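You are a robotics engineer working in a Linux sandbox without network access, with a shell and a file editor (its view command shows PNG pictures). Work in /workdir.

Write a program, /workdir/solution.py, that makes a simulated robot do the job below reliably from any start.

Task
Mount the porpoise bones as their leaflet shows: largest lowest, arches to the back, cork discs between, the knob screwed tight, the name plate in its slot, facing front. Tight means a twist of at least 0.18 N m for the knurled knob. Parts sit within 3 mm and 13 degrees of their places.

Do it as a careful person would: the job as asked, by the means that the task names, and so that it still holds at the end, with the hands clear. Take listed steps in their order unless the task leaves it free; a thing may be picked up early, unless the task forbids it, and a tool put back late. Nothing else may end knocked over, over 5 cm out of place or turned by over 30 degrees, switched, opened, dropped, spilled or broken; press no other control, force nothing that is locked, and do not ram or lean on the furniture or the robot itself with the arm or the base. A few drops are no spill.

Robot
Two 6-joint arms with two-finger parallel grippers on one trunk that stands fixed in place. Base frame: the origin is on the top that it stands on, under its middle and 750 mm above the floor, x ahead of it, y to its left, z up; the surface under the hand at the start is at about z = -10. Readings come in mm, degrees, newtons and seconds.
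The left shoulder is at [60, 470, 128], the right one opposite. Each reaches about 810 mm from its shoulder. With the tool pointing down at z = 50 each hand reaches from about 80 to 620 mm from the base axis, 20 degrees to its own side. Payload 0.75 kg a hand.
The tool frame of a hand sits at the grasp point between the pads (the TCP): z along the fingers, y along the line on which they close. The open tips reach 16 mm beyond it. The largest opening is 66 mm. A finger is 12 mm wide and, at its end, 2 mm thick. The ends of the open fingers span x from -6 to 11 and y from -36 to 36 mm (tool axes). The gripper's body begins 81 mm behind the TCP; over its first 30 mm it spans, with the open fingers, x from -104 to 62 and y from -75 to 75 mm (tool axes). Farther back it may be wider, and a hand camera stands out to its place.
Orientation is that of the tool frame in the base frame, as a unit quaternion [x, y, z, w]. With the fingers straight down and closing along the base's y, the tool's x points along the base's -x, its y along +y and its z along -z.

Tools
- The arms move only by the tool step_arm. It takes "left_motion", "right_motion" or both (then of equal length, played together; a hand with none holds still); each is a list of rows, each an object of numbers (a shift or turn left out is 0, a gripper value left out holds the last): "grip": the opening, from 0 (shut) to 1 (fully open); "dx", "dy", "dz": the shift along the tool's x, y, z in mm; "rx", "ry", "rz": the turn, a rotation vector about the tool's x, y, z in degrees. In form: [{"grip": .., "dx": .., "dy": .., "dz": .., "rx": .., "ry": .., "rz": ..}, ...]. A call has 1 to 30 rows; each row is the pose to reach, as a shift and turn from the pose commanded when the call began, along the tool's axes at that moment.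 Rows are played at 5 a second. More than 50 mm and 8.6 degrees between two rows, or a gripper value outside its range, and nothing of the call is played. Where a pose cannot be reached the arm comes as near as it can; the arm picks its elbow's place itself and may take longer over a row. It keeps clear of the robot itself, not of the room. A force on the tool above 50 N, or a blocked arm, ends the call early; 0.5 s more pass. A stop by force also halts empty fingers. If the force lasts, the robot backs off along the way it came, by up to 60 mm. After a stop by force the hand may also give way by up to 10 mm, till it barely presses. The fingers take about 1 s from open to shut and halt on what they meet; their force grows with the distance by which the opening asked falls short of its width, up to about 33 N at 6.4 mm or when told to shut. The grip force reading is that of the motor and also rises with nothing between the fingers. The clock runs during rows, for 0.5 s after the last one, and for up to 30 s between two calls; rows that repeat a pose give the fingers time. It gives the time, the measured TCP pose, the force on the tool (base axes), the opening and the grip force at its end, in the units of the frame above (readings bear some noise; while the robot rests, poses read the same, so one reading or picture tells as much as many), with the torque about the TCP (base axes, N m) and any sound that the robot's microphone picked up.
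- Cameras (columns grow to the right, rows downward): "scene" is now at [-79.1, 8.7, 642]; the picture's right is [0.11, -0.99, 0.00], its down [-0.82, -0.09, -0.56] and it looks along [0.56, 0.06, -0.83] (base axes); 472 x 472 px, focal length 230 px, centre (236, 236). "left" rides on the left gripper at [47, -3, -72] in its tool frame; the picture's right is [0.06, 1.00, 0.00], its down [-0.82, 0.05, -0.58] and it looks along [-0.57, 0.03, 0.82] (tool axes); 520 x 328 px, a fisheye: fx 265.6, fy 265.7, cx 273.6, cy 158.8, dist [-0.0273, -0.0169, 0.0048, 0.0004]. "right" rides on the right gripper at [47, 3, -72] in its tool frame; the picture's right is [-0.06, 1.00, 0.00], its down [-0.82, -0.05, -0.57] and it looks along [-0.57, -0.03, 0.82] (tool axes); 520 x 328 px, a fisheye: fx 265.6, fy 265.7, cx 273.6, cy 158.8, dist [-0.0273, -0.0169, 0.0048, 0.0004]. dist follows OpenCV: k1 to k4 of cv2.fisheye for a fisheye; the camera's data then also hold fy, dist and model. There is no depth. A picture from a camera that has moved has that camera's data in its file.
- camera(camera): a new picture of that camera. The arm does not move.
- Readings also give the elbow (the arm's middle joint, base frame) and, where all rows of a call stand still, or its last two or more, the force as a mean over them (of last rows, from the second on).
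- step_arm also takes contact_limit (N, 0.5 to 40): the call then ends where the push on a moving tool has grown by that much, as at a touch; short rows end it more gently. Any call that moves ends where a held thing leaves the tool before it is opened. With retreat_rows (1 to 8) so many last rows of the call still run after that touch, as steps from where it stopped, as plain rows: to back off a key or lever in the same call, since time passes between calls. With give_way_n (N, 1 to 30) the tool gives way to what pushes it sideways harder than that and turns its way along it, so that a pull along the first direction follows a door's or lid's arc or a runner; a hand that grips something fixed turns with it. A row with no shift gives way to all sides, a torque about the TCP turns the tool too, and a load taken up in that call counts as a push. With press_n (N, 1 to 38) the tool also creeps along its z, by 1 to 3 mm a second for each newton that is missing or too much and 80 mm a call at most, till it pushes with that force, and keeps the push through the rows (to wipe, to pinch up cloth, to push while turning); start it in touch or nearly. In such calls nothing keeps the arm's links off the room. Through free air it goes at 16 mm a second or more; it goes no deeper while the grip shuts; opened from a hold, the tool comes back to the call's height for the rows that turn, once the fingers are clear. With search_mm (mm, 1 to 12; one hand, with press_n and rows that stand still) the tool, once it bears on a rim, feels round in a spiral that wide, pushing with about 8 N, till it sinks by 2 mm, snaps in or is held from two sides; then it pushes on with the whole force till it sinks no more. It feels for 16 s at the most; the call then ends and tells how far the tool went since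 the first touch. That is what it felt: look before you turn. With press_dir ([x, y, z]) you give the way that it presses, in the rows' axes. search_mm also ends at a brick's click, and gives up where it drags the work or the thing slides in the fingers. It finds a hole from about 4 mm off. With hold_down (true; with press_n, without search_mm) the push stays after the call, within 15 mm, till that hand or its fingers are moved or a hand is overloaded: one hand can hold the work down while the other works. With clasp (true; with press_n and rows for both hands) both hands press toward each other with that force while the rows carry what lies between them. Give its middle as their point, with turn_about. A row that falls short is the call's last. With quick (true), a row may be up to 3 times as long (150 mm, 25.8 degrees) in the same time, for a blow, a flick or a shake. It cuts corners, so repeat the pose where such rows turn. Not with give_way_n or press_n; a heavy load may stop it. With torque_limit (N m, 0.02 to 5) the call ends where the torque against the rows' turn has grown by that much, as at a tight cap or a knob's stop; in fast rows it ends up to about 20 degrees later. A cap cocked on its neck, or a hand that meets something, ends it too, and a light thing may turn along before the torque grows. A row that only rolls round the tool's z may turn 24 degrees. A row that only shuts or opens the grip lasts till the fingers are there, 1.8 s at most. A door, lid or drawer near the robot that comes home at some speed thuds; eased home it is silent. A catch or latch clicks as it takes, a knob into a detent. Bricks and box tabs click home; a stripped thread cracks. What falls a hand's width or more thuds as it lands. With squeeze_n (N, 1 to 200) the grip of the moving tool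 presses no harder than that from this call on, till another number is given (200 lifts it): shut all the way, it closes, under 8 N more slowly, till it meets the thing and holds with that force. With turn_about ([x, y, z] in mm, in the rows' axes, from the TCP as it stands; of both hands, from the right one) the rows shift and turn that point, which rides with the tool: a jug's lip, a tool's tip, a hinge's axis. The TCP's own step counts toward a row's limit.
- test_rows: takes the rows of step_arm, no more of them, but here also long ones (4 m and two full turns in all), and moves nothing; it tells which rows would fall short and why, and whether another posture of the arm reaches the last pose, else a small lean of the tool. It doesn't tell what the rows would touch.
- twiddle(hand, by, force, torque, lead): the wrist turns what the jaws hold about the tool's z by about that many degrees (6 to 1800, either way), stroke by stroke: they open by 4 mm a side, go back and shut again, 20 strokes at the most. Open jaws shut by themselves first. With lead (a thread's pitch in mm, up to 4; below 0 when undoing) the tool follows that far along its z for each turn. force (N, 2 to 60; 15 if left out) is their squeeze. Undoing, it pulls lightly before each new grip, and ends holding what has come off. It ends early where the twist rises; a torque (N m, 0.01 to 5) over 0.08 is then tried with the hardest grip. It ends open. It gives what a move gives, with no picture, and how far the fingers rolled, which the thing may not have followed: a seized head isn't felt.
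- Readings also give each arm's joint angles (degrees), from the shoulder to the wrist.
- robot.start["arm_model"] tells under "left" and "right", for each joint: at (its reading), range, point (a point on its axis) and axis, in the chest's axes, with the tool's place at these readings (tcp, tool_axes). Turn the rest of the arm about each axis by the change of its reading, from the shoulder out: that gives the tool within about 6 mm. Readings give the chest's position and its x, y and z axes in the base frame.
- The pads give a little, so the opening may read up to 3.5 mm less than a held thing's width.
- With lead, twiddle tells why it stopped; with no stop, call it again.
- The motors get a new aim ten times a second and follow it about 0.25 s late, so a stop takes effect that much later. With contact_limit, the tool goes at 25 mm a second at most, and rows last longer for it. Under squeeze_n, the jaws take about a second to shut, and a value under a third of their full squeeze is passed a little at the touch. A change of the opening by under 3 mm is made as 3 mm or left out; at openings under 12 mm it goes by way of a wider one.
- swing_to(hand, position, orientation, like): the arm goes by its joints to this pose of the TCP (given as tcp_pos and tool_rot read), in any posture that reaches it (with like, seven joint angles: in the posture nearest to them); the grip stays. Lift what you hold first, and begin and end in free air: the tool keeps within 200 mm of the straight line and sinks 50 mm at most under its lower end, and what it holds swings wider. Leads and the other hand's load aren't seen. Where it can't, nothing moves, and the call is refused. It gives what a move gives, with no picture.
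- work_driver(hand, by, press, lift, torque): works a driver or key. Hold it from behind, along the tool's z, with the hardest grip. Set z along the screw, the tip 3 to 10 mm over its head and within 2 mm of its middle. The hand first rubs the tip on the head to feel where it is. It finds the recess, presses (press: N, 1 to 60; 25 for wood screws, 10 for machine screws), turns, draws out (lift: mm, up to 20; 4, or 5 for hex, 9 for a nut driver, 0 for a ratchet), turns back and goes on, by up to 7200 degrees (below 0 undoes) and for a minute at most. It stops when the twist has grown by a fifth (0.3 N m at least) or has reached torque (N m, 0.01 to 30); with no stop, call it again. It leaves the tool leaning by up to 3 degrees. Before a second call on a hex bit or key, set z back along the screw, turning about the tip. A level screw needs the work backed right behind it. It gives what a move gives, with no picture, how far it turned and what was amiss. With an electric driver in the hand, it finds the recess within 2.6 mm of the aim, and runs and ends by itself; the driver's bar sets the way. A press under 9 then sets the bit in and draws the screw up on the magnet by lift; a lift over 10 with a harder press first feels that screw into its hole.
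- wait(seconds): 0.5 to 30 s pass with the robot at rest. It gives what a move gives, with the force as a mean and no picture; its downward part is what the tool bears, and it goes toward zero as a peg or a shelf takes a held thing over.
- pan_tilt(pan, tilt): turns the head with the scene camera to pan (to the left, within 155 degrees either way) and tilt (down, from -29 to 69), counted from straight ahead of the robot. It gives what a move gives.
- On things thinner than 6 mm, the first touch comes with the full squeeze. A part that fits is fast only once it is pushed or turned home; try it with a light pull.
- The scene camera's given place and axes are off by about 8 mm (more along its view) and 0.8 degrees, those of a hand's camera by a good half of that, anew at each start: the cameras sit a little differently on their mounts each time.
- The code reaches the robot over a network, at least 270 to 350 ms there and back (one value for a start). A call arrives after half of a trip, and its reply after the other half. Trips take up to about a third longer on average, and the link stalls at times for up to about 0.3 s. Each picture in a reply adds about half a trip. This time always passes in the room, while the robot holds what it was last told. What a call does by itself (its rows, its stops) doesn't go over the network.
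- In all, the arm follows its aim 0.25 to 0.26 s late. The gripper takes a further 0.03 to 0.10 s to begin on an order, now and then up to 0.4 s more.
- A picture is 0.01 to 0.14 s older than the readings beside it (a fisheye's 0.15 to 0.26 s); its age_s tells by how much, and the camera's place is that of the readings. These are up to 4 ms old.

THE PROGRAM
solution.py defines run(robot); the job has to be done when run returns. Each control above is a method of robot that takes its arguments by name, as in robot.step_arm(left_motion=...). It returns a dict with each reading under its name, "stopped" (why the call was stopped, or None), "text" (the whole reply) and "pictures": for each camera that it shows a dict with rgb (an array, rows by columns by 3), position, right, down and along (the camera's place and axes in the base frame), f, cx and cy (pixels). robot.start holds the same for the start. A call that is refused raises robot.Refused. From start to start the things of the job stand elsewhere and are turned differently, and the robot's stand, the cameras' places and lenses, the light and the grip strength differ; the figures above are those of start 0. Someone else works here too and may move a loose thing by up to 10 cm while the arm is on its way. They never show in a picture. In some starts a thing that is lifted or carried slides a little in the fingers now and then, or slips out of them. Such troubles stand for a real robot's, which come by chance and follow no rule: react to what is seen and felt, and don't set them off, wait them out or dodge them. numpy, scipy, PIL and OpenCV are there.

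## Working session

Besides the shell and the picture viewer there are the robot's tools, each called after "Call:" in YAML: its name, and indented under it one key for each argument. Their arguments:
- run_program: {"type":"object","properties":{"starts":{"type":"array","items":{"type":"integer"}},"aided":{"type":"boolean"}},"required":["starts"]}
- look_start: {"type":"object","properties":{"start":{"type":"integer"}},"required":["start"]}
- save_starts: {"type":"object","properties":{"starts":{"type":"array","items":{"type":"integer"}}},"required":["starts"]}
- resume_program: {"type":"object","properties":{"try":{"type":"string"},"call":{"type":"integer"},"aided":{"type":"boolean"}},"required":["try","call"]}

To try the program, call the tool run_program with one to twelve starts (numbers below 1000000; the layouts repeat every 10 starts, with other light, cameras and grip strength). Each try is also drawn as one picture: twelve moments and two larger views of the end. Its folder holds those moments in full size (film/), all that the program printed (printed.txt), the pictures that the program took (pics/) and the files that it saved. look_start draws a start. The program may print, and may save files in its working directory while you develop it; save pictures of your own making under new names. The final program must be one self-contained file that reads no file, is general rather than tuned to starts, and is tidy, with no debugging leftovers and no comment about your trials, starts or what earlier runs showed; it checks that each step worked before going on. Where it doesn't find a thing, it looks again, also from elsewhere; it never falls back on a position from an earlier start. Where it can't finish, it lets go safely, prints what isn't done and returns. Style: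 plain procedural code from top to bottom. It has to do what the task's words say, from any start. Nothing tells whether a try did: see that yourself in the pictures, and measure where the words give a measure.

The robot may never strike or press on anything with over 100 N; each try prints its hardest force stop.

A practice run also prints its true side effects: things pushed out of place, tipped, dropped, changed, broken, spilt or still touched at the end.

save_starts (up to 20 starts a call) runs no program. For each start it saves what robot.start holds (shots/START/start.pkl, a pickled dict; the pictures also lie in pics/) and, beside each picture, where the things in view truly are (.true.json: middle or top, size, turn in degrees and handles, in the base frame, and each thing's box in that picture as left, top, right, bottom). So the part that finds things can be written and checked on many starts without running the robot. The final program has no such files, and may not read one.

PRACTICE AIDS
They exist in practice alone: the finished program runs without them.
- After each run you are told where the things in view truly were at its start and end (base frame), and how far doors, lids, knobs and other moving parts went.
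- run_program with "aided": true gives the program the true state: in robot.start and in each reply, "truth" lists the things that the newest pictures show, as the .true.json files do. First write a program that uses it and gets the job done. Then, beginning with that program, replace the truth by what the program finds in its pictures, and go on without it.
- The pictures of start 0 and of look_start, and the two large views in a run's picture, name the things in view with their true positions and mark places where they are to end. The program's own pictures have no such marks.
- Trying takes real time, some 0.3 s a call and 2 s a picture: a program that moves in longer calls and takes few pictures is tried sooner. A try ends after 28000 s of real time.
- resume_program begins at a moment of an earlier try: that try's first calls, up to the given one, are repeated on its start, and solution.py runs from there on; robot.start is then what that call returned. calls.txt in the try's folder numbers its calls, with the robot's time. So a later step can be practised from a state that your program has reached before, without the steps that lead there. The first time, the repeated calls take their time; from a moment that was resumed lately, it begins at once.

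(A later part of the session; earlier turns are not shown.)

View /workdir/v/all.png

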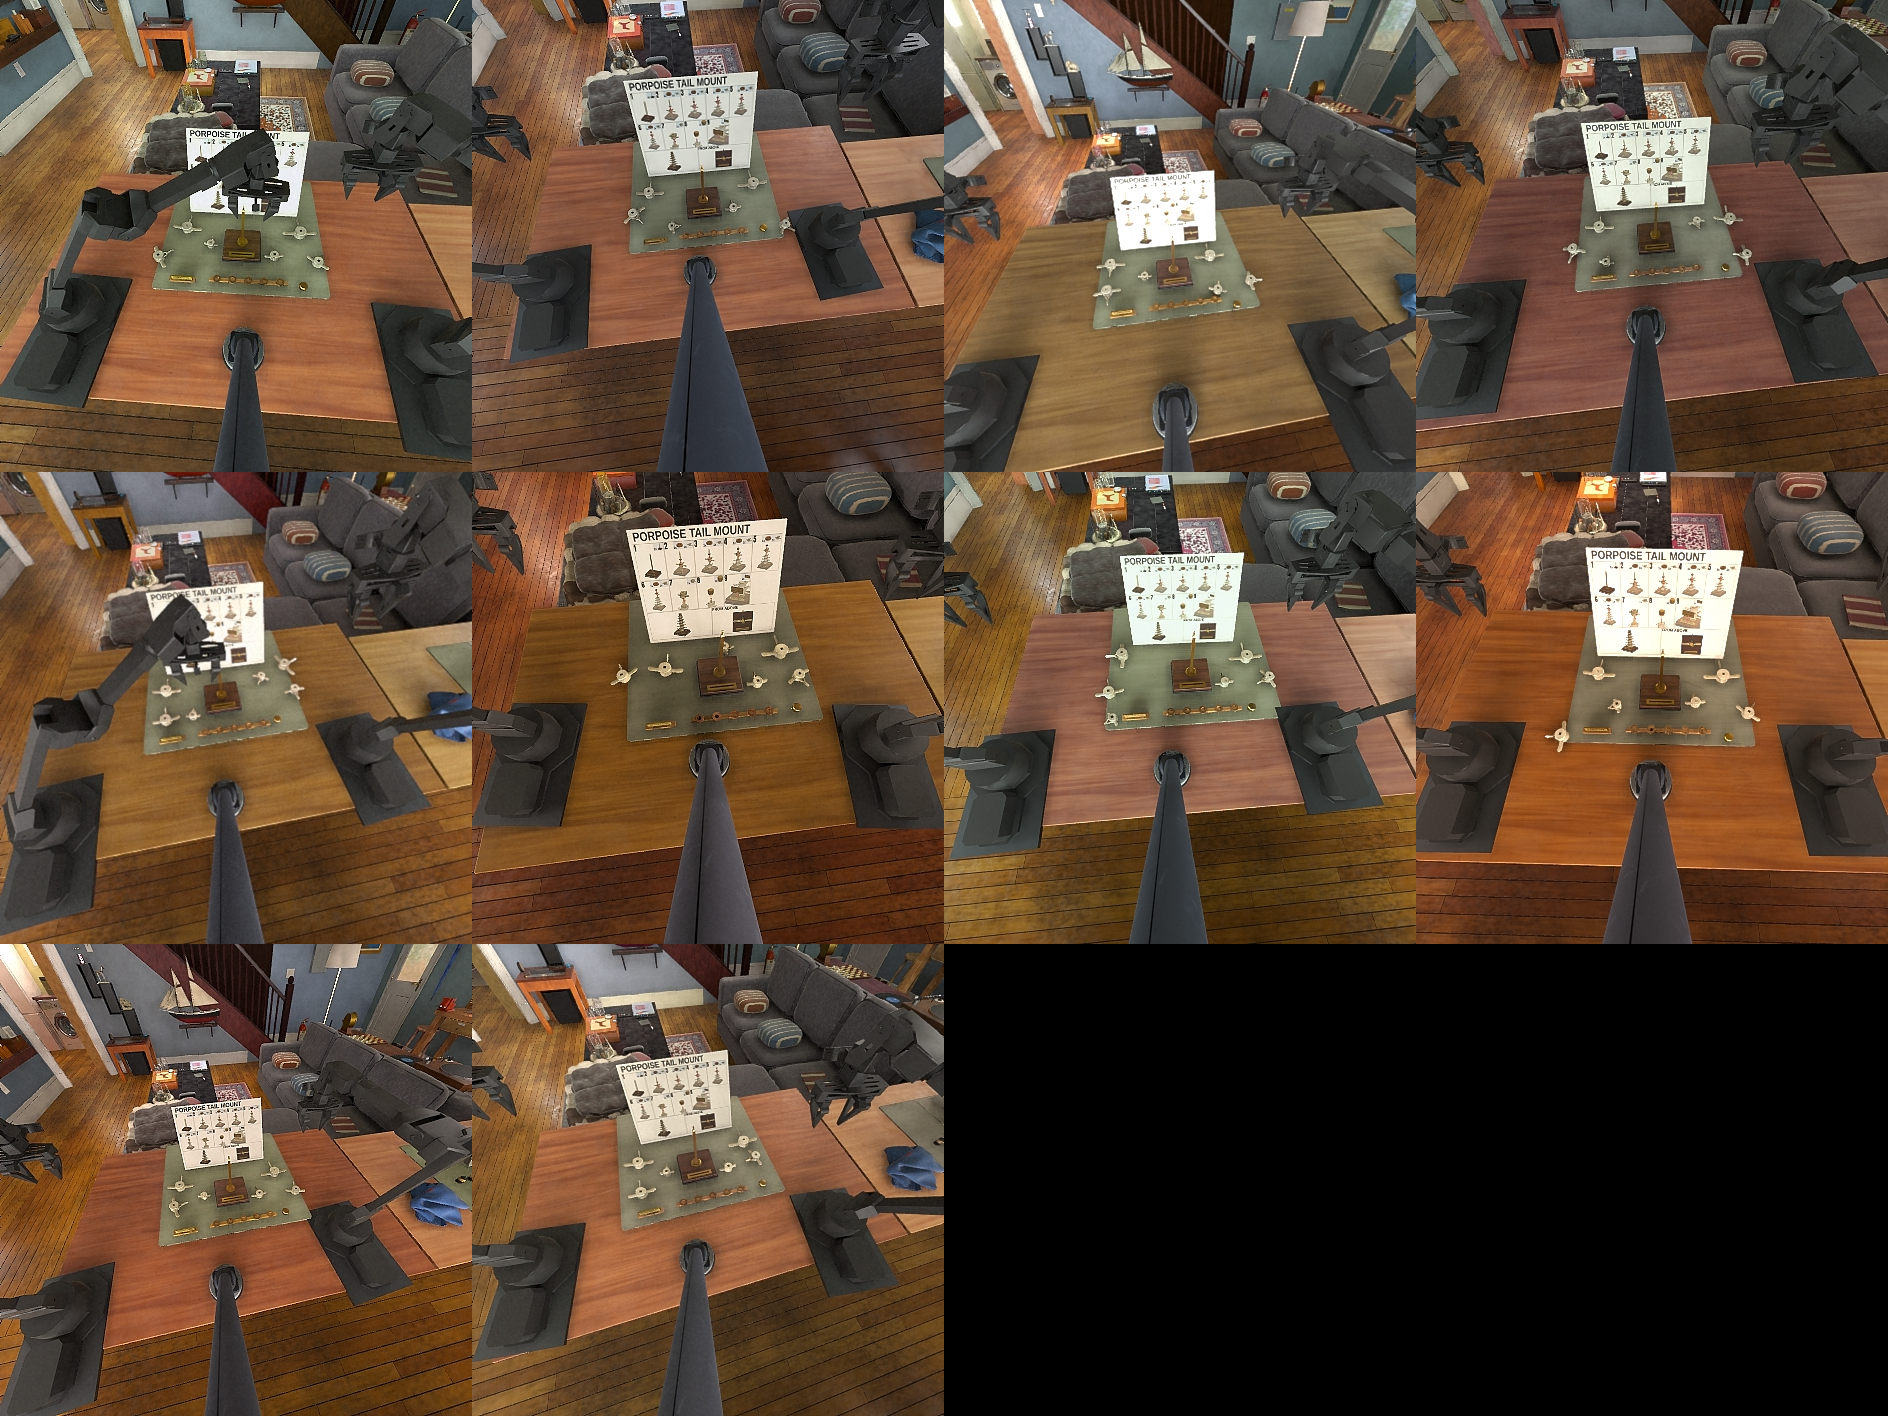

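View /workdir/v/s0.png

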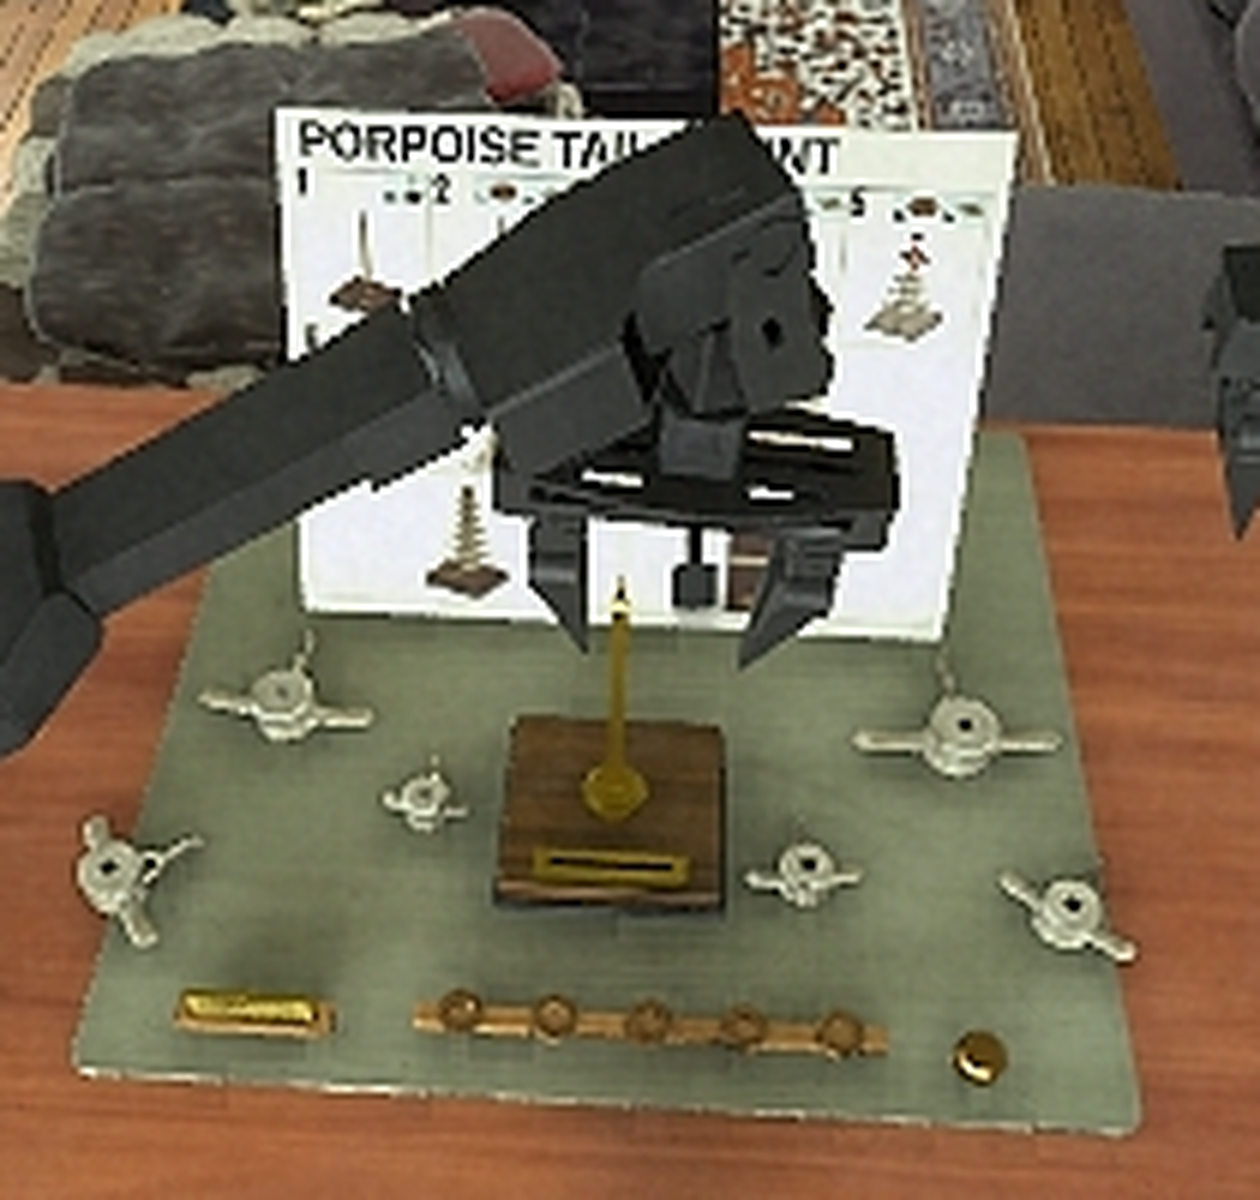

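```bash
cd /workdir; python3 -c "
import json,pickle
for i in range(10):
    d=pickle.load(open(f'shots/{i}/start.pkl','rb'))
    print('== start',i,'L',d['left_tcp_pos'],'R',d['right_tcp_pos'],'head',d['head pan, tilt'],'scene',d['pictures']['scene']['position'],d['pictures']['scene']['f'], 'fish', d['pictures']['left']['f'],d['pictures']['left']['cx'],d['pictures']['left']['cy'],d['pictures']['right']['f'], d['pictures']['right']['rgb'].shape, d['arm_model']['left']['point'][1])
    t=json.load(open(f'shots/{i}/pics/000_scene.true.json'))
    for th in sorted(t['things'],key=lambda a:a['name']):
        print('  ',th['name'].ljust(26),th['centre'],th['size'],th['yaw'],th['tilt'],th['foot_top_z'],{k:v for k,v in th.items() if k not in ('name','centre','size','yaw','tilt','foot_top_z','box')})
"
```

```text
== start 0 L [286.7, 5.5, 210.8] R [331.3, -254.8, 265.9] head [6.1, 55.7] scene [-79.1   8.7 642. ] 229.8 fish 265.6 273.6 158.8 265.6 (328, 520, 3) [60.0, 470.0, 0.0]
   bone display stand         [320.0, 31.0, 95.0] [126.0, 121.0, 199.0] -88.0 0 [-4.0, 195.0] {}
   cork disc                  [192.0, 98.0, 7.0] [24.0, 24.0, 5.0] -88.0 0 [5.0, 9.0] {}
   cork disc                  [193.0, 50.0, 7.0] [24.0, 24.0, 5.0] -88.0 0 [5.0, 9.0] {}
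   cork disc                  [195.0, 2.0, 7.0] [24.0, 24.0, 5.0] -88.0 0 [5.0, 10.0] {}
   cork disc                  [197.0, -47.0, 7.0] [24.0, 24.0, 5.0] -88.0 0 [5.0, 10.0] {}
   cork disc                  [199.0, -95.0, 7.0] [24.0, 24.0, 5.0] -88.0 0 [5.0, 10.0] {}
   knurled knob               [193.0, -164.0, 6.0] [24.0, 24.0, 20.0] -33.0 0 [-4.0, 16.0] {}
   largest vertebra           [414.0, -162.0, 8.0] [120.0, 85.0, 24.0] -84.0 0 [-4.0, 20.0] {}
   name plate                 [182.0, 205.0, 9.0] [66.0, 4.0, 27.0] -88.0 0 [-4.0, 23.0] {}
   second largest vertebra    [395.0, 231.0, 8.0] [106.0, 77.0, 23.0] -94.0 0 [-4.0, 19.0] {}
   second smallest vertebra   [302.0, -75.0, 6.0] [64.0, 50.0, 20.0] -81.0 0 [-4.0, 16.0] {}
   smallest vertebra          [325.0, 137.0, 6.0] [50.0, 42.0, 19.0] -93.0 0 [-4.0, 15.0] {}
   tail bone leaflet          [555.0, 43.0, 122.0] [398.0, 182.0, 251.0] -88.0 0 [-4.0, 248.0] {}
   tail bone project board    [407.0, 35.0, -3.0] [543.0, 504.0, 15.0] -88.0 0 [-10.0, 5.0] {}
   third largest vertebra     [261.0, 284.0, 7.0] [92.0, 68.0, 22.0] -144.0 0 [-4.0, 18.0] {}
   third smallest vertebra    [293.0, -224.0, 7.0] [78.0, 59.0, 21.0] -123.0 0 [-4.0, 17.0] {}
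== start 1 L [393.9, 468.6, 201.6] R [308.1, -451.4, 315.7] head [-10.6, 68.8] scene [-101.3  -11.1  632.4] 185.3 fish 265.6 273.6 158.8 265.6 (328, 520, 3) [60.0, 470.0, 0.0]
   cork disc                  [133.0, 27.0, 13.0] [25.0, 25.0, 5.0] -94.0 0 [10.0, 15.0] {}
   cork disc                  [130.0, -22.0, 13.0] [25.0, 25.0, 5.0] -94.0 0 [10.0, 15.0] {}
   cork disc                  [126.0, -71.0, 13.0] [25.0, 25.0, 5.0] -94.0 0 [10.0, 15.0] {}
   cork disc                  [123.0, -121.0, 13.0] [25.0, 25.0, 5.0] -94.0 0 [10.0, 15.0] {}
   cork disc                  [119.0, -170.0, 13.0] [25.0, 25.0, 5.0] -94.0 0 [10.0, 15.0] {}
   knurled knob               [114.0, -249.0, 12.0] [25.0, 25.0, 21.0] -94.0 0 [1.0, 22.0] {}
   largest vertebra           [329.0, -262.0, 14.0] [122.0, 87.0, 25.0] -90.0 0 [1.0, 26.0] {}
   name plate                 [136.0, 135.0, 15.0] [67.0, 4.0, 28.0] -94.0 0 [1.0, 29.0] {}
   second largest vertebra    [354.0, 138.0, 13.0] [108.0, 78.0, 24.0] -100.0 0 [1.0, 25.0] {}
   second smallest vertebra   [225.0, -161.0, 12.0] [65.0, 51.0, 21.0] -87.0 0 [1.0, 22.0] {}
   smallest vertebra          [178.0, 62.0, 11.0] [51.0, 42.0, 20.0] 177.0 0 [1.0, 21.0] {}
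   third largest vertebra     [239.0, 195.0, 13.0] [94.0, 69.0, 23.0] 125.0 0 [1.0, 24.0] {}
   third smallest vertebra    [105.0, -340.0, 9.0] [80.0, 60.0, 22.0] 141.0 12 [-12.0, 29.0] {}
== start 2 L [394.8, 472.2, 251.6] R [392.8, -403.4, 258.1] head [-6.8, 45.2] scene [-72.1 -10.4 663.2] 215.2 fish 265.6 273.6 158.8 265.6 (328, 520, 3) [60.0, 470.0, 0.0]
   bone display stand         [391.0, -34.0, 99.0] [124.0, 119.0, 196.0] -89.0 0 [1.0, 197.0] {}
   cork disc                  [265.0, 34.0, 12.0] [24.0, 24.0, 5.0] -89.0 0 [10.0, 15.0] {}
   cork disc                  [266.0, -14.0, 12.0] [24.0, 24.0, 5.0] -89.0 0 [10.0, 15.0] {}
   cork disc                  [267.0, -61.0, 12.0] [24.0, 24.0, 5.0] -89.0 0 [10.0, 15.0] {}
   cork disc                  [268.0, -109.0, 12.0] [24.0, 24.0, 5.0] -89.0 0 [10.0, 15.0] {}
   cork disc                  [270.0, -157.0, 12.0] [24.0, 24.0, 5.0] -89.0 0 [10.0, 15.0] {}
   knurled knob               [243.0, -224.0, 12.0] [24.0, 24.0, 20.0] 24.0 0 [2.0, 22.0] {}
   largest vertebra           [477.0, -180.0, 14.0] [118.0, 84.0, 24.0] -88.0 0 [2.0, 25.0] {}
   name plate                 [258.0, 139.0, 15.0] [65.0, 4.0, 27.0] -89.0 0 [1.0, 28.0] {}
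   second largest vertebra    [435.0, 196.0, 13.0] [105.0, 75.0, 23.0] 91.0 0 [1.0, 24.0] {}
   second smallest vertebra   [316.0, -180.0, 12.0] [63.0, 50.0, 20.0] -109.0 0 [2.0, 22.0] {}
   smallest vertebra          [397.0, 70.0, 11.0] [50.0, 41.0, 19.0] -94.0 0 [1.0, 21.0] {}
   third largest vertebra     [325.0, 194.0, 12.0] [91.0, 67.0, 22.0] 97.0 0 [1.0, 23.0] {}
   third smallest vertebra    [328.0, -313.0, 12.0] [77.0, 58.0, 21.0] 176.0 0 [2.0, 23.0] {}
== start 3 L [393.7, 471.4, 201.4] R [281.7, -309.4, 321.2] head [-4.9, 59.5] scene [-87.8  -6.3 643.1] 216.2 fish 265.6 273.6 158.8 265.6 (328, 520, 3) [60.0, 470.0, 0.0]
   bone display stand         [281.0, -50.0, 95.0] [121.0, 117.0, 192.0] -89.0 0 [0.0, 191.0] {}
   cork disc                  [158.0, 18.0, 10.0] [23.0, 23.0, 5.0] -89.0 0 [8.0, 13.0] {}
   cork disc                  [159.0, -29.0, 10.0] [23.0, 23.0, 5.0] -89.0 0 [8.0, 13.0] {}
   cork disc                  [160.0, -75.0, 10.0] [23.0, 23.0, 5.0] -89.0 0 [8.0, 13.0] {}
   cork disc                  [161.0, -122.0, 10.0] [23.0, 23.0, 5.0] -89.0 0 [8.0, 13.0] {}
   cork disc                  [162.0, -169.0, 10.0] [23.0, 23.0, 5.0] -89.0 0 [8.0, 13.0] {}
   knurled knob               [155.0, -260.0, 10.0] [23.0, 23.0, 20.0] -76.0 0 [0.0, 19.0] {}
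   largest vertebra           [363.0, -323.0, 9.0] [116.0, 82.0, 23.0] -92.0 10 [-13.0, 31.0] {}
   name plate                 [152.0, 121.0, 13.0] [63.0, 4.0, 26.0] -89.0 0 [0.0, 26.0] {}
   second largest vertebra    [357.0, 141.0, 11.0] [102.0, 74.0, 22.0] -95.0 0 [0.0, 22.0] {}
   second smallest vertebra   [328.0, -204.0, 10.0] [62.0, 49.0, 20.0] 99.0 0 [0.0, 19.0] {}
   smallest vertebra          [210.0, 113.0, 9.0] [49.0, 40.0, 19.0] -105.0 0 [0.0, 18.0] {}
   tail bone leaflet          [508.0, -44.0, 127.0] [404.0, 185.0, 255.0] -89.0 0 [0.0, 255.0] {}
   tail bone project board    [365.0, -48.0, 1.0] [523.0, 485.0, 14.0] -89.0 0 [-6.0, 8.0] {}
   third largest vertebra     [243.0, 228.0, 7.0] [89.0, 65.0, 21.0] 73.0 12 [-15.0, 28.0] {}
   third smallest vertebra    [199.0, -328.0, 6.0] [75.0, 57.0, 21.0] -5.0 4 [-6.0, 19.0] {}
== start 4 L [287.6, -1.1, 218.2] R [275.3, -419.1, 352.3] head [-13.9, 59.4] scene [-89.5 -17.4 643.3] 202.0 fish 265.6 273.6 158.8 265.6 (328, 520, 3) [60.0, 470.0, 0.0]
   bone display stand         [352.0, -60.0, 108.0] [133.0, 128.0, 211.0] -94.0 0 [2.0, 213.0] {}
   cork disc                  [224.0, 25.0, 14.0] [26.0, 26.0, 5.0] -94.0 0 [11.0, 17.0] {}
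   cork disc                  [220.0, -26.0, 14.0] [26.0, 26.0, 5.0] -94.0 0 [12.0, 17.0] {}
   cork disc                  [217.0, -77.0, 14.0] [26.0, 26.0, 5.0] -94.0 0 [12.0, 17.0] {}
   cork disc                  [213.0, -128.0, 14.0] [26.0, 26.0, 5.0] -94.0 0 [12.0, 17.0] {}
   cork disc                  [210.0, -179.0, 14.0] [26.0, 26.0, 5.0] -94.0 0 [12.0, 17.0] {}
   knurled knob               [212.0, -232.0, 13.0] [26.0, 26.0, 22.0] 15.0 0 [2.0, 24.0] {}
   largest vertebra           [462.0, -371.0, 15.0] [127.0, 90.0, 26.0] -162.0 0 [2.0, 28.0] {}
   name plate                 [226.0, 138.0, 17.0] [70.0, 4.0, 29.0] -94.0 0 [2.0, 31.0] {}
   second largest vertebra    [454.0, 142.0, 15.0] [113.0, 81.0, 25.0] -100.0 0 [2.0, 27.0] {}
   second smallest vertebra   [405.0, -228.0, 13.0] [68.0, 53.0, 22.0] 58.0 0 [2.0, 24.0] {}
   smallest vertebra          [308.0, 56.0, 13.0] [53.0, 44.0, 21.0] -100.0 0 [2.0, 23.0] {}
   tail bone leaflet          [602.0, -75.0, 132.0] [411.0, 189.0, 260.0] -94.0 0 [2.0, 262.0] {}
   tail bone project board    [444.0, -67.0, 4.0] [575.0, 534.0, 15.0] -94.0 0 [-4.0, 12.0] {}
   third largest vertebra     [323.0, 154.0, 14.0] [98.0, 72.0, 24.0] -89.0 0 [2.0, 26.0] {}
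   third smallest vertebra    [308.0, -343.0, 14.0] [83.0, 63.0, 23.0] 92.0 0 [2.0, 25.0] {}
== start 5 L [395.5, 468.8, 262.2] R [313.4, -409.7, 269.1] head [1.3, 68.8] scene [-100.3    1.4  632.4] 233.7 fish 265.6 273.6 158.8 265.6 (328, 520, 3) [60.0, 470.0, 0.0]
   cork disc                  [119.0, 29.0, 9.0] [25.0, 25.0, 5.0] -83.0 0 [6.0, 12.0] {}
   cork disc                  [125.0, -21.0, 9.0] [25.0, 25.0, 5.0] -83.0 0 [6.0, 12.0] {}
   cork disc                  [131.0, -71.0, 9.0] [25.0, 25.0, 5.0] -83.0 0 [7.0, 12.0] {}
   cork disc                  [137.0, -121.0, 9.0] [25.0, 25.0, 5.0] -83.0 0 [7.0, 12.0] {}
   cork disc                  [143.0, -171.0, 9.0] [25.0, 25.0, 5.0] -83.0 0 [7.0, 12.0] {}
   knurled knob               [153.0, -250.0, 8.0] [25.0, 25.0, 21.0] -83.0 0 [-2.0, 19.0] {}
   largest vertebra           [371.0, -222.0, 10.0] [125.0, 89.0, 25.0] -79.0 0 [-2.0, 23.0] {}
   name plate                 [101.0, 138.0, 11.0] [68.0, 4.0, 28.0] -83.0 0 [-3.0, 26.0] {}
   second largest vertebra    [300.0, 135.0, 10.0] [110.0, 79.0, 24.0] -94.0 0 [-3.0, 22.0] {}
   second smallest vertebra   [248.0, -141.0, 8.0] [67.0, 52.0, 21.0] -76.0 0 [-2.0, 19.0] {}
   smallest vertebra          [365.0, -56.0, 8.0] [52.0, 43.0, 20.0] -170.0 0 [-2.0, 18.0] {}
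   third largest vertebra     [272.0, 271.0, 5.0] [96.0, 70.0, 23.0] -62.0 14 [-20.0, 30.0] {}
   third smallest vertebra    [249.0, -280.0, 9.0] [81.0, 61.0, 22.0] 126.0 0 [-2.0, 20.0] {}
== start 6 L [394.3, 471.3, 242.6] R [355.1, -389.0, 249.1] head [-6.1, 65.3] scene [-95.6  -6.9 636.2] 211.4 fish 265.6 273.6 158.8 265.6 (328, 520, 3) [60.0, 470.0, 0.0]
   bone display stand         [317.0, -95.0, 107.0] [136.0, 131.0, 215.0] -92.0 0 [-1.0, 214.0] {}
   cork disc                  [183.0, -13.0, 11.0] [26.0, 26.0, 5.0] -92.0 0 [8.0, 14.0] {}
   cork disc                  [181.0, -65.0, 11.0] [26.0, 26.0, 5.0] -92.0 0 [8.0, 14.0] {}
   cork disc                  [180.0, -118.0, 11.0] [26.0, 26.0, 5.0] -92.0 0 [8.0, 14.0] {}
   cork disc                  [178.0, -170.0, 11.0] [26.0, 26.0, 5.0] -92.0 0 [8.0, 14.0] {}
   cork disc                  [177.0, -223.0, 11.0] [26.0, 26.0, 5.0] -92.0 0 [8.0, 14.0] {}
   knurled knob               [171.0, -279.0, 10.0] [26.0, 26.0, 22.0] 165.0 0 [-1.0, 21.0] {}
   largest vertebra           [401.0, -309.0, 12.0] [130.0, 92.0, 26.0] -88.0 0 [-1.0, 25.0] {}
   name plate                 [181.0, 103.0, 14.0] [71.0, 4.0, 29.0] -92.0 0 [-1.0, 28.0] {}
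   second largest vertebra    [434.0, 168.0, 12.0] [115.0, 83.0, 25.0] 1.0 0 [-1.0, 24.0] {}
   second smallest vertebra   [289.0, -209.0, 10.0] [70.0, 55.0, 22.0] -85.0 0 [-1.0, 21.0] {}
   smallest vertebra          [177.0, 184.0, 9.0] [55.0, 45.0, 21.0] 32.0 0 [-1.0, 20.0] {}
   tail bone leaflet          [562.0, -92.0, 122.0] [388.0, 178.0, 245.0] -93.0 0 [-1.0, 245.0] {}
   tail bone project board    [411.0, -98.0, 1.0] [588.0, 546.0, 16.0] -92.0 0 [-8.0, 9.0] {}
   third largest vertebra     [296.0, 192.0, 11.0] [100.0, 74.0, 24.0] -83.0 0 [-1.0, 23.0] {}
   third smallest vertebra    [275.0, -354.0, 11.0] [85.0, 64.0, 23.0] 24.0 0 [-1.0, 22.0] {}
== start 7 L [393.5, 470.8, 201.4] R [305.8, -461.1, 350.6] head [1.1, 62.8] scene [-91.8   1.3 639. ] 238.5 fish 265.6 273.6 158.8 265.6 (328, 520, 3) [60.0, 470.0, 0.0]
   cork disc                  [143.0, 47.0, 15.0] [24.0, 24.0, 5.0] -91.0 0 [13.0, 18.0] {}
   cork disc                  [142.0, 0.0, 15.0] [24.0, 24.0, 5.0] -91.0 0 [13.0, 18.0] {}
   cork disc                  [141.0, -47.0, 16.0] [24.0, 24.0, 5.0] -91.0 0 [13.0, 18.0] {}
   cork disc                  [141.0, -95.0, 16.0] [24.0, 24.0, 5.0] -91.0 0 [13.0, 18.0] {}
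   cork disc                  [140.0, -142.0, 16.0] [24.0, 24.0, 5.0] -91.0 0 [13.0, 18.0] {}
   knurled knob               [120.0, -211.0, 15.0] [24.0, 24.0, 20.0] -56.0 0 [5.0, 25.0] {}
   largest vertebra           [346.0, -219.0, 17.0] [117.0, 83.0, 24.0] -87.0 0 [5.0, 29.0] {}
   name plate                 [140.0, 152.0, 18.0] [64.0, 4.0, 27.0] -91.0 0 [4.0, 31.0] {}
   second largest vertebra    [349.0, 165.0, 16.0] [104.0, 75.0, 23.0] -97.0 0 [5.0, 27.0] {}
   second smallest vertebra   [241.0, -128.0, 15.0] [63.0, 49.0, 20.0] -84.0 0 [5.0, 25.0] {}
   smallest vertebra          [216.0, 109.0, 14.0] [49.0, 41.0, 19.0] 19.0 0 [5.0, 24.0] {}
   third largest vertebra     [123.0, 263.0, 12.0] [90.0, 66.0, 22.0] 1.0 8 [-3.0, 28.0] {}
   third smallest vertebra    [208.0, -287.0, 15.0] [77.0, 58.0, 21.0] -128.0 0 [5.0, 26.0] {}
== start 8 L [394.1, 468.1, 236.7] R [388.4, -439.7, 243.4] head [-15.6, 52.1] scene [-81.6 -21.8 653. ] 176.0 fish 265.6 273.6 158.8 265.6 (328, 520, 3) [60.0, 470.0, 0.0]
   bone display stand         [338.0, -100.0, 112.0] [140.0, 134.0, 221.0] -94.0 0 [2.0, 223.0] {}
   cork disc                  [205.0, -9.0, 14.0] [27.0, 27.0, 5.0] -94.0 0 [12.0, 17.0] {}
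   cork disc                  [201.0, -63.0, 14.0] [27.0, 27.0, 5.0] -94.0 0 [12.0, 17.0] {}
   cork disc                  [197.0, -116.0, 14.0] [27.0, 27.0, 5.0] -94.0 0 [12.0, 17.0] {}
   cork disc                  [193.0, -170.0, 14.0] [27.0, 27.0, 5.0] -94.0 0 [12.0, 17.0] {}
   cork disc                  [189.0, -223.0, 14.0] [27.0, 27.0, 5.0] -94.0 0 [12.0, 17.0] {}
   knurled knob               [183.0, -288.0, 13.0] [27.0, 27.0, 23.0] 40.0 0 [2.0, 25.0] {}
   largest vertebra           [417.0, -325.0, 15.0] [133.0, 95.0, 27.0] -90.0 0 [2.0, 29.0] {}
   name plate                 [209.0, 109.0, 17.0] [73.0, 4.0, 30.0] -94.0 0 [2.0, 32.0] {}
   second largest vertebra    [447.0, 111.0, 15.0] [118.0, 85.0, 26.0] -100.0 0 [2.0, 28.0] {}
   second smallest vertebra   [305.0, -214.0, 13.0] [71.0, 56.0, 23.0] -87.0 0 [2.0, 25.0] {}
   smallest vertebra          [357.0, 17.0, 13.0] [56.0, 46.0, 22.0] -99.0 0 [2.0, 23.0] {}
   tail bone leaflet          [603.0, -120.0, 128.0] [398.0, 182.0, 251.0] -94.0 0 [2.0, 253.0] {}
   tail bone project board    [435.0, -107.0, 4.0] [602.0, 559.0, 16.0] -94.0 0 [-4.0, 12.0] {}
   third largest vertebra     [329.0, 126.0, 14.0] [102.0, 75.0, 25.0] -171.0 0 [2.0, 27.0] {}
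   third smallest vertebra    [284.0, -379.0, 14.0] [87.0, 66.0, 24.0] -107.0 0 [2.0, 26.0] {}
== start 9 L [395.8, 470.9, 280.8] R [243.6, -374.9, 287.1] head [-8.1, 60.0] scene [-88.8 -10.1 642.5] 192.6 fish 265.6 273.6 158.8 265.6 (328, 520, 3) [60.0, 470.0, 0.0]
   bone display stand         [336.0, -38.0, 106.0] [139.0, 134.0, 219.0] -83.0 0 [-3.0, 216.0] {}
   cork disc                  [189.0, 26.0, 9.0] [27.0, 27.0, 5.0] -83.0 0 [6.0, 12.0] {}
   cork disc                  [195.0, -27.0, 9.0] [27.0, 27.0, 5.0] -83.0 0 [6.0, 12.0] {}
   cork disc                  [201.0, -80.0, 9.0] [27.0, 27.0, 5.0] -83.0 0 [6.0, 12.0] {}
   cork disc                  [207.0, -133.0, 9.0] [27.0, 27.0, 5.0] -83.0 0 [6.0, 12.0] {}
   cork disc                  [214.0, -186.0, 9.0] [27.0, 27.0, 5.0] -83.0 0 [6.0, 12.0] {}
   knurled knob               [223.0, -271.0, 8.0] [27.0, 27.0, 22.0] -83.0 0 [-3.0, 19.0] {}
   largest vertebra           [455.0, -243.0, 10.0] [133.0, 94.0, 27.0] -79.0 0 [-3.0, 23.0] {}
   name plate                 [171.0, 142.0, 12.0] [73.0, 4.0, 30.0] -83.0 0 [-3.0, 27.0] {}
   second largest vertebra    [403.0, 188.0, 10.0] [117.0, 85.0, 26.0] -89.0 0 [-3.0, 22.0] {}
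   second smallest vertebra   [325.0, -156.0, 8.0] [71.0, 56.0, 22.0] -76.0 0 [-3.0, 19.0] {}
   smallest vertebra          [333.0, 79.0, 7.0] [56.0, 46.0, 21.0] -88.0 0 [-3.0, 18.0] {}
   third largest vertebra     [267.0, 176.0, 9.0] [102.0, 75.0, 25.0] -78.0 0 [-3.0, 21.0] {}
   third smallest vertebra    [344.0, -263.0, 8.0] [86.0, 65.0, 24.0] 22.0 0 [-3.0, 20.0] {}
```

```bash
mkdir -p /workdir/dev && cd /workdir && cat > dev/base.py <<'EOF'
import numpy as np, cv2, math, pickle, json
from scipy.spatial.transform import Rotation as Rot

S = {}
def note(r):
    S['r'] = r
    return r
def meas(h):
    r = S['r']
    return np.array(r[h+'_tcp_pos'], float), Rot.from_quat(r[h+'_tool_rot']).as_matrix()
def begin(robot):
    S['robot'] = robot
    note(robot.start)
    S['cmd'] = {h: meas(h) for h in ('left', 'right')}
    S['n'] = 0
DOWN = np.diag([-1., 1, -1])
def Rz(a): return Rot.from_euler('z', a, degrees=True).as_matrix()
def Ry(a): return Rot.from_euler('y', a, degrees=True).as_matrix()
def Rx(a): return Rot.from_euler('x', a, degrees=True).as_matrix()
def tool(yaw, pitch):
    # yaw: heading of the approach; pitch: 0 straight down, 90 level, pointing along heading
    return Rz(yaw) @ Ry(-pitch) @ DOWN
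def rows_to(h, p, R, mm=40, deg=8, grip=None):
    p0, R0 = S['cmd'][h]
    d = R0.T @ (np.array(p, float) - p0)
    rv = Rot.from_matrix(R0.T @ R).as_rotvec(degrees=True)
    n = max(1, int(math.ceil(max(np.linalg.norm(d)/mm, np.linalg.norm(rv)/deg))))
    rows = []
    for i in range(1, n+1):
        row = dict(zip(('dx','dy','dz','rx','ry','rz'), [float(v) for v in np.r_[d, rv]*i/n]))
        if grip is not None: row['grip'] = grip
        rows.append(row)
    return rows
def move(h, p, R, mm=40, deg=8, grip=None, hold=0, **kw):
    rows = rows_to(h, p, R, mm, deg, grip)
    if len(rows) + hold > 30:
        p0, R0 = S['cmd'][h]
        Rm = R0 @ Rot.from_rotvec(Rot.from_matrix(R0.T @ R).as_rotvec()/2).as_matrix()
        move(h, (p0+np.array(p))/2, Rm, mm, deg, grip, 0, **kw)
        return move(h, p, R, mm, deg, grip, hold, **kw)
    rows += [rows[-1]]*hold
    r = note(S['robot'].step_arm(**{h+'_motion': rows}, **kw))
    S['cmd'][h] = (np.array(p, float), R)
    pm, Rm = meas(h)
    print('move', h, np.round(p,1), 'err', np.round(pm-p,1), 'rot', np.round(Rot.from_matrix(Rm@R.T).as_rotvec(degrees=True),1), 'F', r[h+'_wrist_force'], 'w', r[h+'_gripper_width'], r['stopped'], list(r['pictures']), 't', r['t'])
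    return r
def snap(cam, name):
    r = note(S['robot'].camera(camera=cam))
    pickle.dump(r, open(name+'.pkl', 'wb'))
    cv2.imwrite(name+'.png', r['pictures'][cam]['rgb'][..., ::-1])
    return r
EOF
cat > dev/e1.py <<'EOF'
def run(robot):
    begin(robot)
    T = {}
    for t in robot.start['truth']: T.setdefault(t['name'], []).append(np.array(t['centre']))
    print(robot.start['truth'][:2])
    st = T['bone display stand'][0]
    r = move('left', [300, 250, 260], tool(0, 0)); print(r['text'])
    snap('scene', 'sc')
    r = move('left', [300, 200, 300], tool(0, 0))
    move('left', [380, 90, 260], tool(0, 35), hold=2); snap('left', 'leaf1')
    move('left', [380, 120, 220], tool(0, 35), hold=2); snap('left', 'leaf2')
    move('left', [390, 150, 140], tool(0, 35), hold=2); snap('left', 'leaf3')
    move('left', [390, 231, 100], tool(0, 0), hold=2); snap('left', 'b1')
    move('left', [390, 231, 45], tool(0, 0), hold=2); snap('left', 'b2')
    move('left', [390, 231, 100], tool(-60, 0), hold=2)
    move('left', [390, 231, 45], tool(-60, 0), hold=2); snap('left', 'b3')
    move('left', [390, 231, 45], tool(-60, 30), hold=2); snap('left', 'b4')
    move('left', [390, 231, 100], tool(0, 0), hold=2)
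    move('left', [182, 205, 100], tool(0, 0), hold=2)
    move('left', [182, 205, 55], tool(0, 0), hold=2); snap('left', 'plate')
    move('left', [182, 205, 55], tool(0, 25), hold=2); snap('left', 'plate2')
    move('left', [192, 98, 60], tool(0, 0), hold=2)
    move('left', [192, 98, 40], tool(0, 0), hold=2); snap('left', 'disc')
    move('left', [192, 98, 40], tool(-60, 30), hold=2); snap('left', 'disc2')
    move('left', [230, 31, 70], tool(0, 20), hold=2); snap('left', 'slot')
    move('left', [230, 60, 200], tool(-30, 45), hold=2); snap('left', 'rod0')
    move('left', [290, 60, 200], tool(-45, 45), hold=2); snap('left', 'rod1')
    move('left', [300, 50, 230], tool(-45, 10), hold=2); snap('left', 'rod2')
    move('left', [300, 250, 260], tool(0, 0))
    move('right', [193, -164, 100], tool(0, 0), hold=2)
    move('right', [193, -164, 50], tool(0, 0), hold=2); snap('right', 'knob')
    move('right', [193, -164, 45], tool(45, 35), hold=2); snap('right', 'knob2')
    move('right', [193, -164, 200], tool(0, 0), hold=2)
    r = note(robot.pan_tilt(pan=0, tilt=40)); print(r['text'])
EOF
cat dev/base.py dev/e1.py > solution.py
```

```text
(no output)
```

Call:
run_program:
  starts: [0]
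  aided: true

```text
start 0: the program ran to its end; ended at 67 s after 45 calls; force stops 0; side effects: none; picture: runs/003_start0/film.png
truly, at the start (base frame, mm): largest vertebra middle [414.0, -162.0, 8.0], turned -84.0 degrees; cork disc middle [192.0, 98.0, 7.0], turned -88.0 degrees; second largest vertebra middle [395.0, 231.0, 8.0], turned -94.0 degrees; cork disc middle [193.0, 50.0, 7.0], turned -88.0 degrees; third largest vertebra middle [261.0, 284.0, 7.0], turned -144.0 degrees; cork disc middle [195.0, 2.0, 7.0], turned -88.0 degrees; third smallest vertebra middle [293.0, -224.0, 7.0], turned -123.0 degrees; cork disc middle [197.0, -47.0, 7.0], turned -88.0 degrees; second smallest vertebra middle [302.0, -75.0, 6.0], turned -81.0 degrees; cork disc middle [199.0, -95.0, 7.0], turned -88.0 degrees; smallest vertebra middle [325.0, 137.0, 6.0], turned -93.0 degrees; name plate middle [182.0, 205.0, 9.0], turned -88.0 degrees; knurled knob middle [193.0, -164.0, 6.0], turned -33.0 degrees; bone display stand middle [320.0, 31.0, 95.0], turned -88.0 degrees; tail bone project board middle [407.0, 35.0, -3.0], turned -88.0 degrees; tail bone leaflet middle [555.0, 43.0, 122.0], turned -88.0 degrees
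truly, at the end (base frame, mm): largest vertebra middle [414.0, -162.0, 8.0], turned -84.0 degrees; cork disc middle [192.0, 98.0, 7.0], turned -88.0 degrees; second largest vertebra middle [395.0, 231.0, 8.0], turned -94.0 degrees; cork disc middle [193.0, 50.0, 7.0], turned -88.0 degrees; third largest vertebra middle [261.0, 284.0, 7.0], turned -144.0 degrees; cork disc middle [195.0, 2.0, 7.0], turned -88.0 degrees; third smallest vertebra middle [293.0, -224.0, 7.0], turned -123.0 degrees; cork disc middle [197.0, -47.0, 7.0], turned -88.0 degrees; second smallest vertebra middle [302.0, -75.0, 6.0], turned -81.0 degrees; cork disc middle [199.0, -95.0, 7.0], turned -88.0 degrees; smallest vertebra middle [325.0, 137.0, 6.0], turned -93.0 degrees; name plate middle [182.0, 205.0, 9.0], turned -88.0 degrees; knurled knob middle [193.0, -164.0, 6.0], turned -33.0 degrees; bone display stand middle [320.0, 31.0, 95.0], turned -88.0 degrees; tail bone project board middle [407.0, 35.0, -3.0], turned -88.0 degrees; tail bone leaflet middle [555.0, 43.0, 122.0], turned -88.0 degrees
0.6  0.6 -0.4] F [2.4, -1.0, 0.2] w 66.0 None [] t 23.0
move left [390 231 100] err [-2.   2.7  1.3] rot [-0.6  0.1  0.1] F [-2.2, 1.8, 0.1] w 66.0 None [] t 26.5
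move left [182 205 100] err [ 3.  -1.6 -2.3] rot [-0.3 -0.2  0.2] F [0.9, -2.7, 0.2] w 66.0 None [] t 28.9
move left [182 205  55] err [ 3.3 -3.3  4.3] rot [-1.  -0.6  0.2] F [0.0, -0.8, 0.4] w 66.0 None [] t 30.6
move left [182 205  55] err [ 2.3 -1.1  1.4] rot [-0.7 -0.2  0.4] F [0.2, -1.2, -0.5] w 66.0 None [] t 33.1
move left [192  98  60] err [-2.2  2.4  2.9] rot [-0.1 -0.2 -0.3] F [-1.7, 1.8, -0.3] w 66.0 None [] t 35.6
move left [192  98  40] err [ 1.  -3.5  6.6] rot [-0.9 -0.6 -0.2] F [-0.6, -0.9, 0.7] w 66.0 None [] t 37.1
move left [192  98  40] err [ 0.2 -1.7  0.3] rot [-0.1 -0.3 -0.1] F [0.3, -1.3, -1.6] w 66.0 None [] t 40.7
move left [230  31  70] err [-2.2  1.8  2.5] rot [ 0.1 -0.3 -0.6] F [-1.5, 2.7, -0.5] w 66.0 None [] t 44.0
move left [230  60 200] err [ 0.   1.6 -0.5] rot [0.1 0.  0.7] F [0.9, -2.5, 0.3] w 66.0 None [] t 46.8
move left [290  60 200] err [-0.5  2.7 -0.8] rot [0.3 0.2 0.5] F [0.6, -3.1, 0.9] w 66.0 None [] t 48.9
move left [300  50 230] err [-3.1  3.1  1.1] rot [ 0.1 -0.2 -0.2] F [-2.0, 3.4, -1.6] w 66.0 None [] t 51.7
move left [300 250 260] err [-0.9  1.5  0.7] rot [-0.3  0.  -0.3] F [1.7, -2.0, 1.3] w 66.0 None [] t 54.4
move right [ 193 -164  100] err [0.2 1.  1.8] rot [ 0.3 -0.5  0.2] F [0.4, 0.9, 1.1] w 66.0 None [] t 56.9
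move right [ 193 -164   50] err [1.5 4.1 2.7] rot [ 0.3 -0.5  0.3] F [0.9, 1.2, 1.1] w 66.0 None [] t 58.5
move right [ 193 -164   45] err [4.6 0.7 0.2] rot [-0.3 -0.7 -0.6] F [0.8, 2.0, 0.7] w 66.0 None [] t 62.0
move right [ 193 -164  200] err [-1.  -1.3 -1.4] rot [-0.6 -0.6  0.8] F [-1.1, -2.9, -1.2] w 66.0 None [] t 65.3
t: 66.8
left_tcp_pos: [299.0, 251.8, 261.1]
left_tool_rot: [0.002, 1.0, -0.005, -0.001]
left_wrist_force: [2.8, -1.9, 1.0]
left_torque: [0.01, -0.02, 0.01]
left_gripper_width: 66.0
left_finger_force: 0.1
left_joint angles: [42.1, -6.7, 0.0, 91.4, 0.5, 95.1, 41.9]
left_elbow: [77.9, 454.0, 433.1]
right_tcp_pos: [192.0, -165.3, 198.6]
right_tool_rot: [-0.007, 1.0, -0.005, 0.005]
right_wrist_force: [-0.3, -2.4, -1.2]
right_torque: [0.0, -0.02, 0.01]
right_gripper_width: 66.0
right_finger_force: 0.1
right_joint angles: [67.1, -4.7, 0.0, 101.1, -0.8, 83.9, 66.3]
right_elbow: [74.0, -438.0, 432.3]
chest position: [0.1, 0.0, 128.2]
chest axes: [[1.0, 0.0, 0.0], [0.0, 1.0, 0.0], [0.0, 0.0, 1.0]]
head pan, tilt: [-0.1, 40.1]
```

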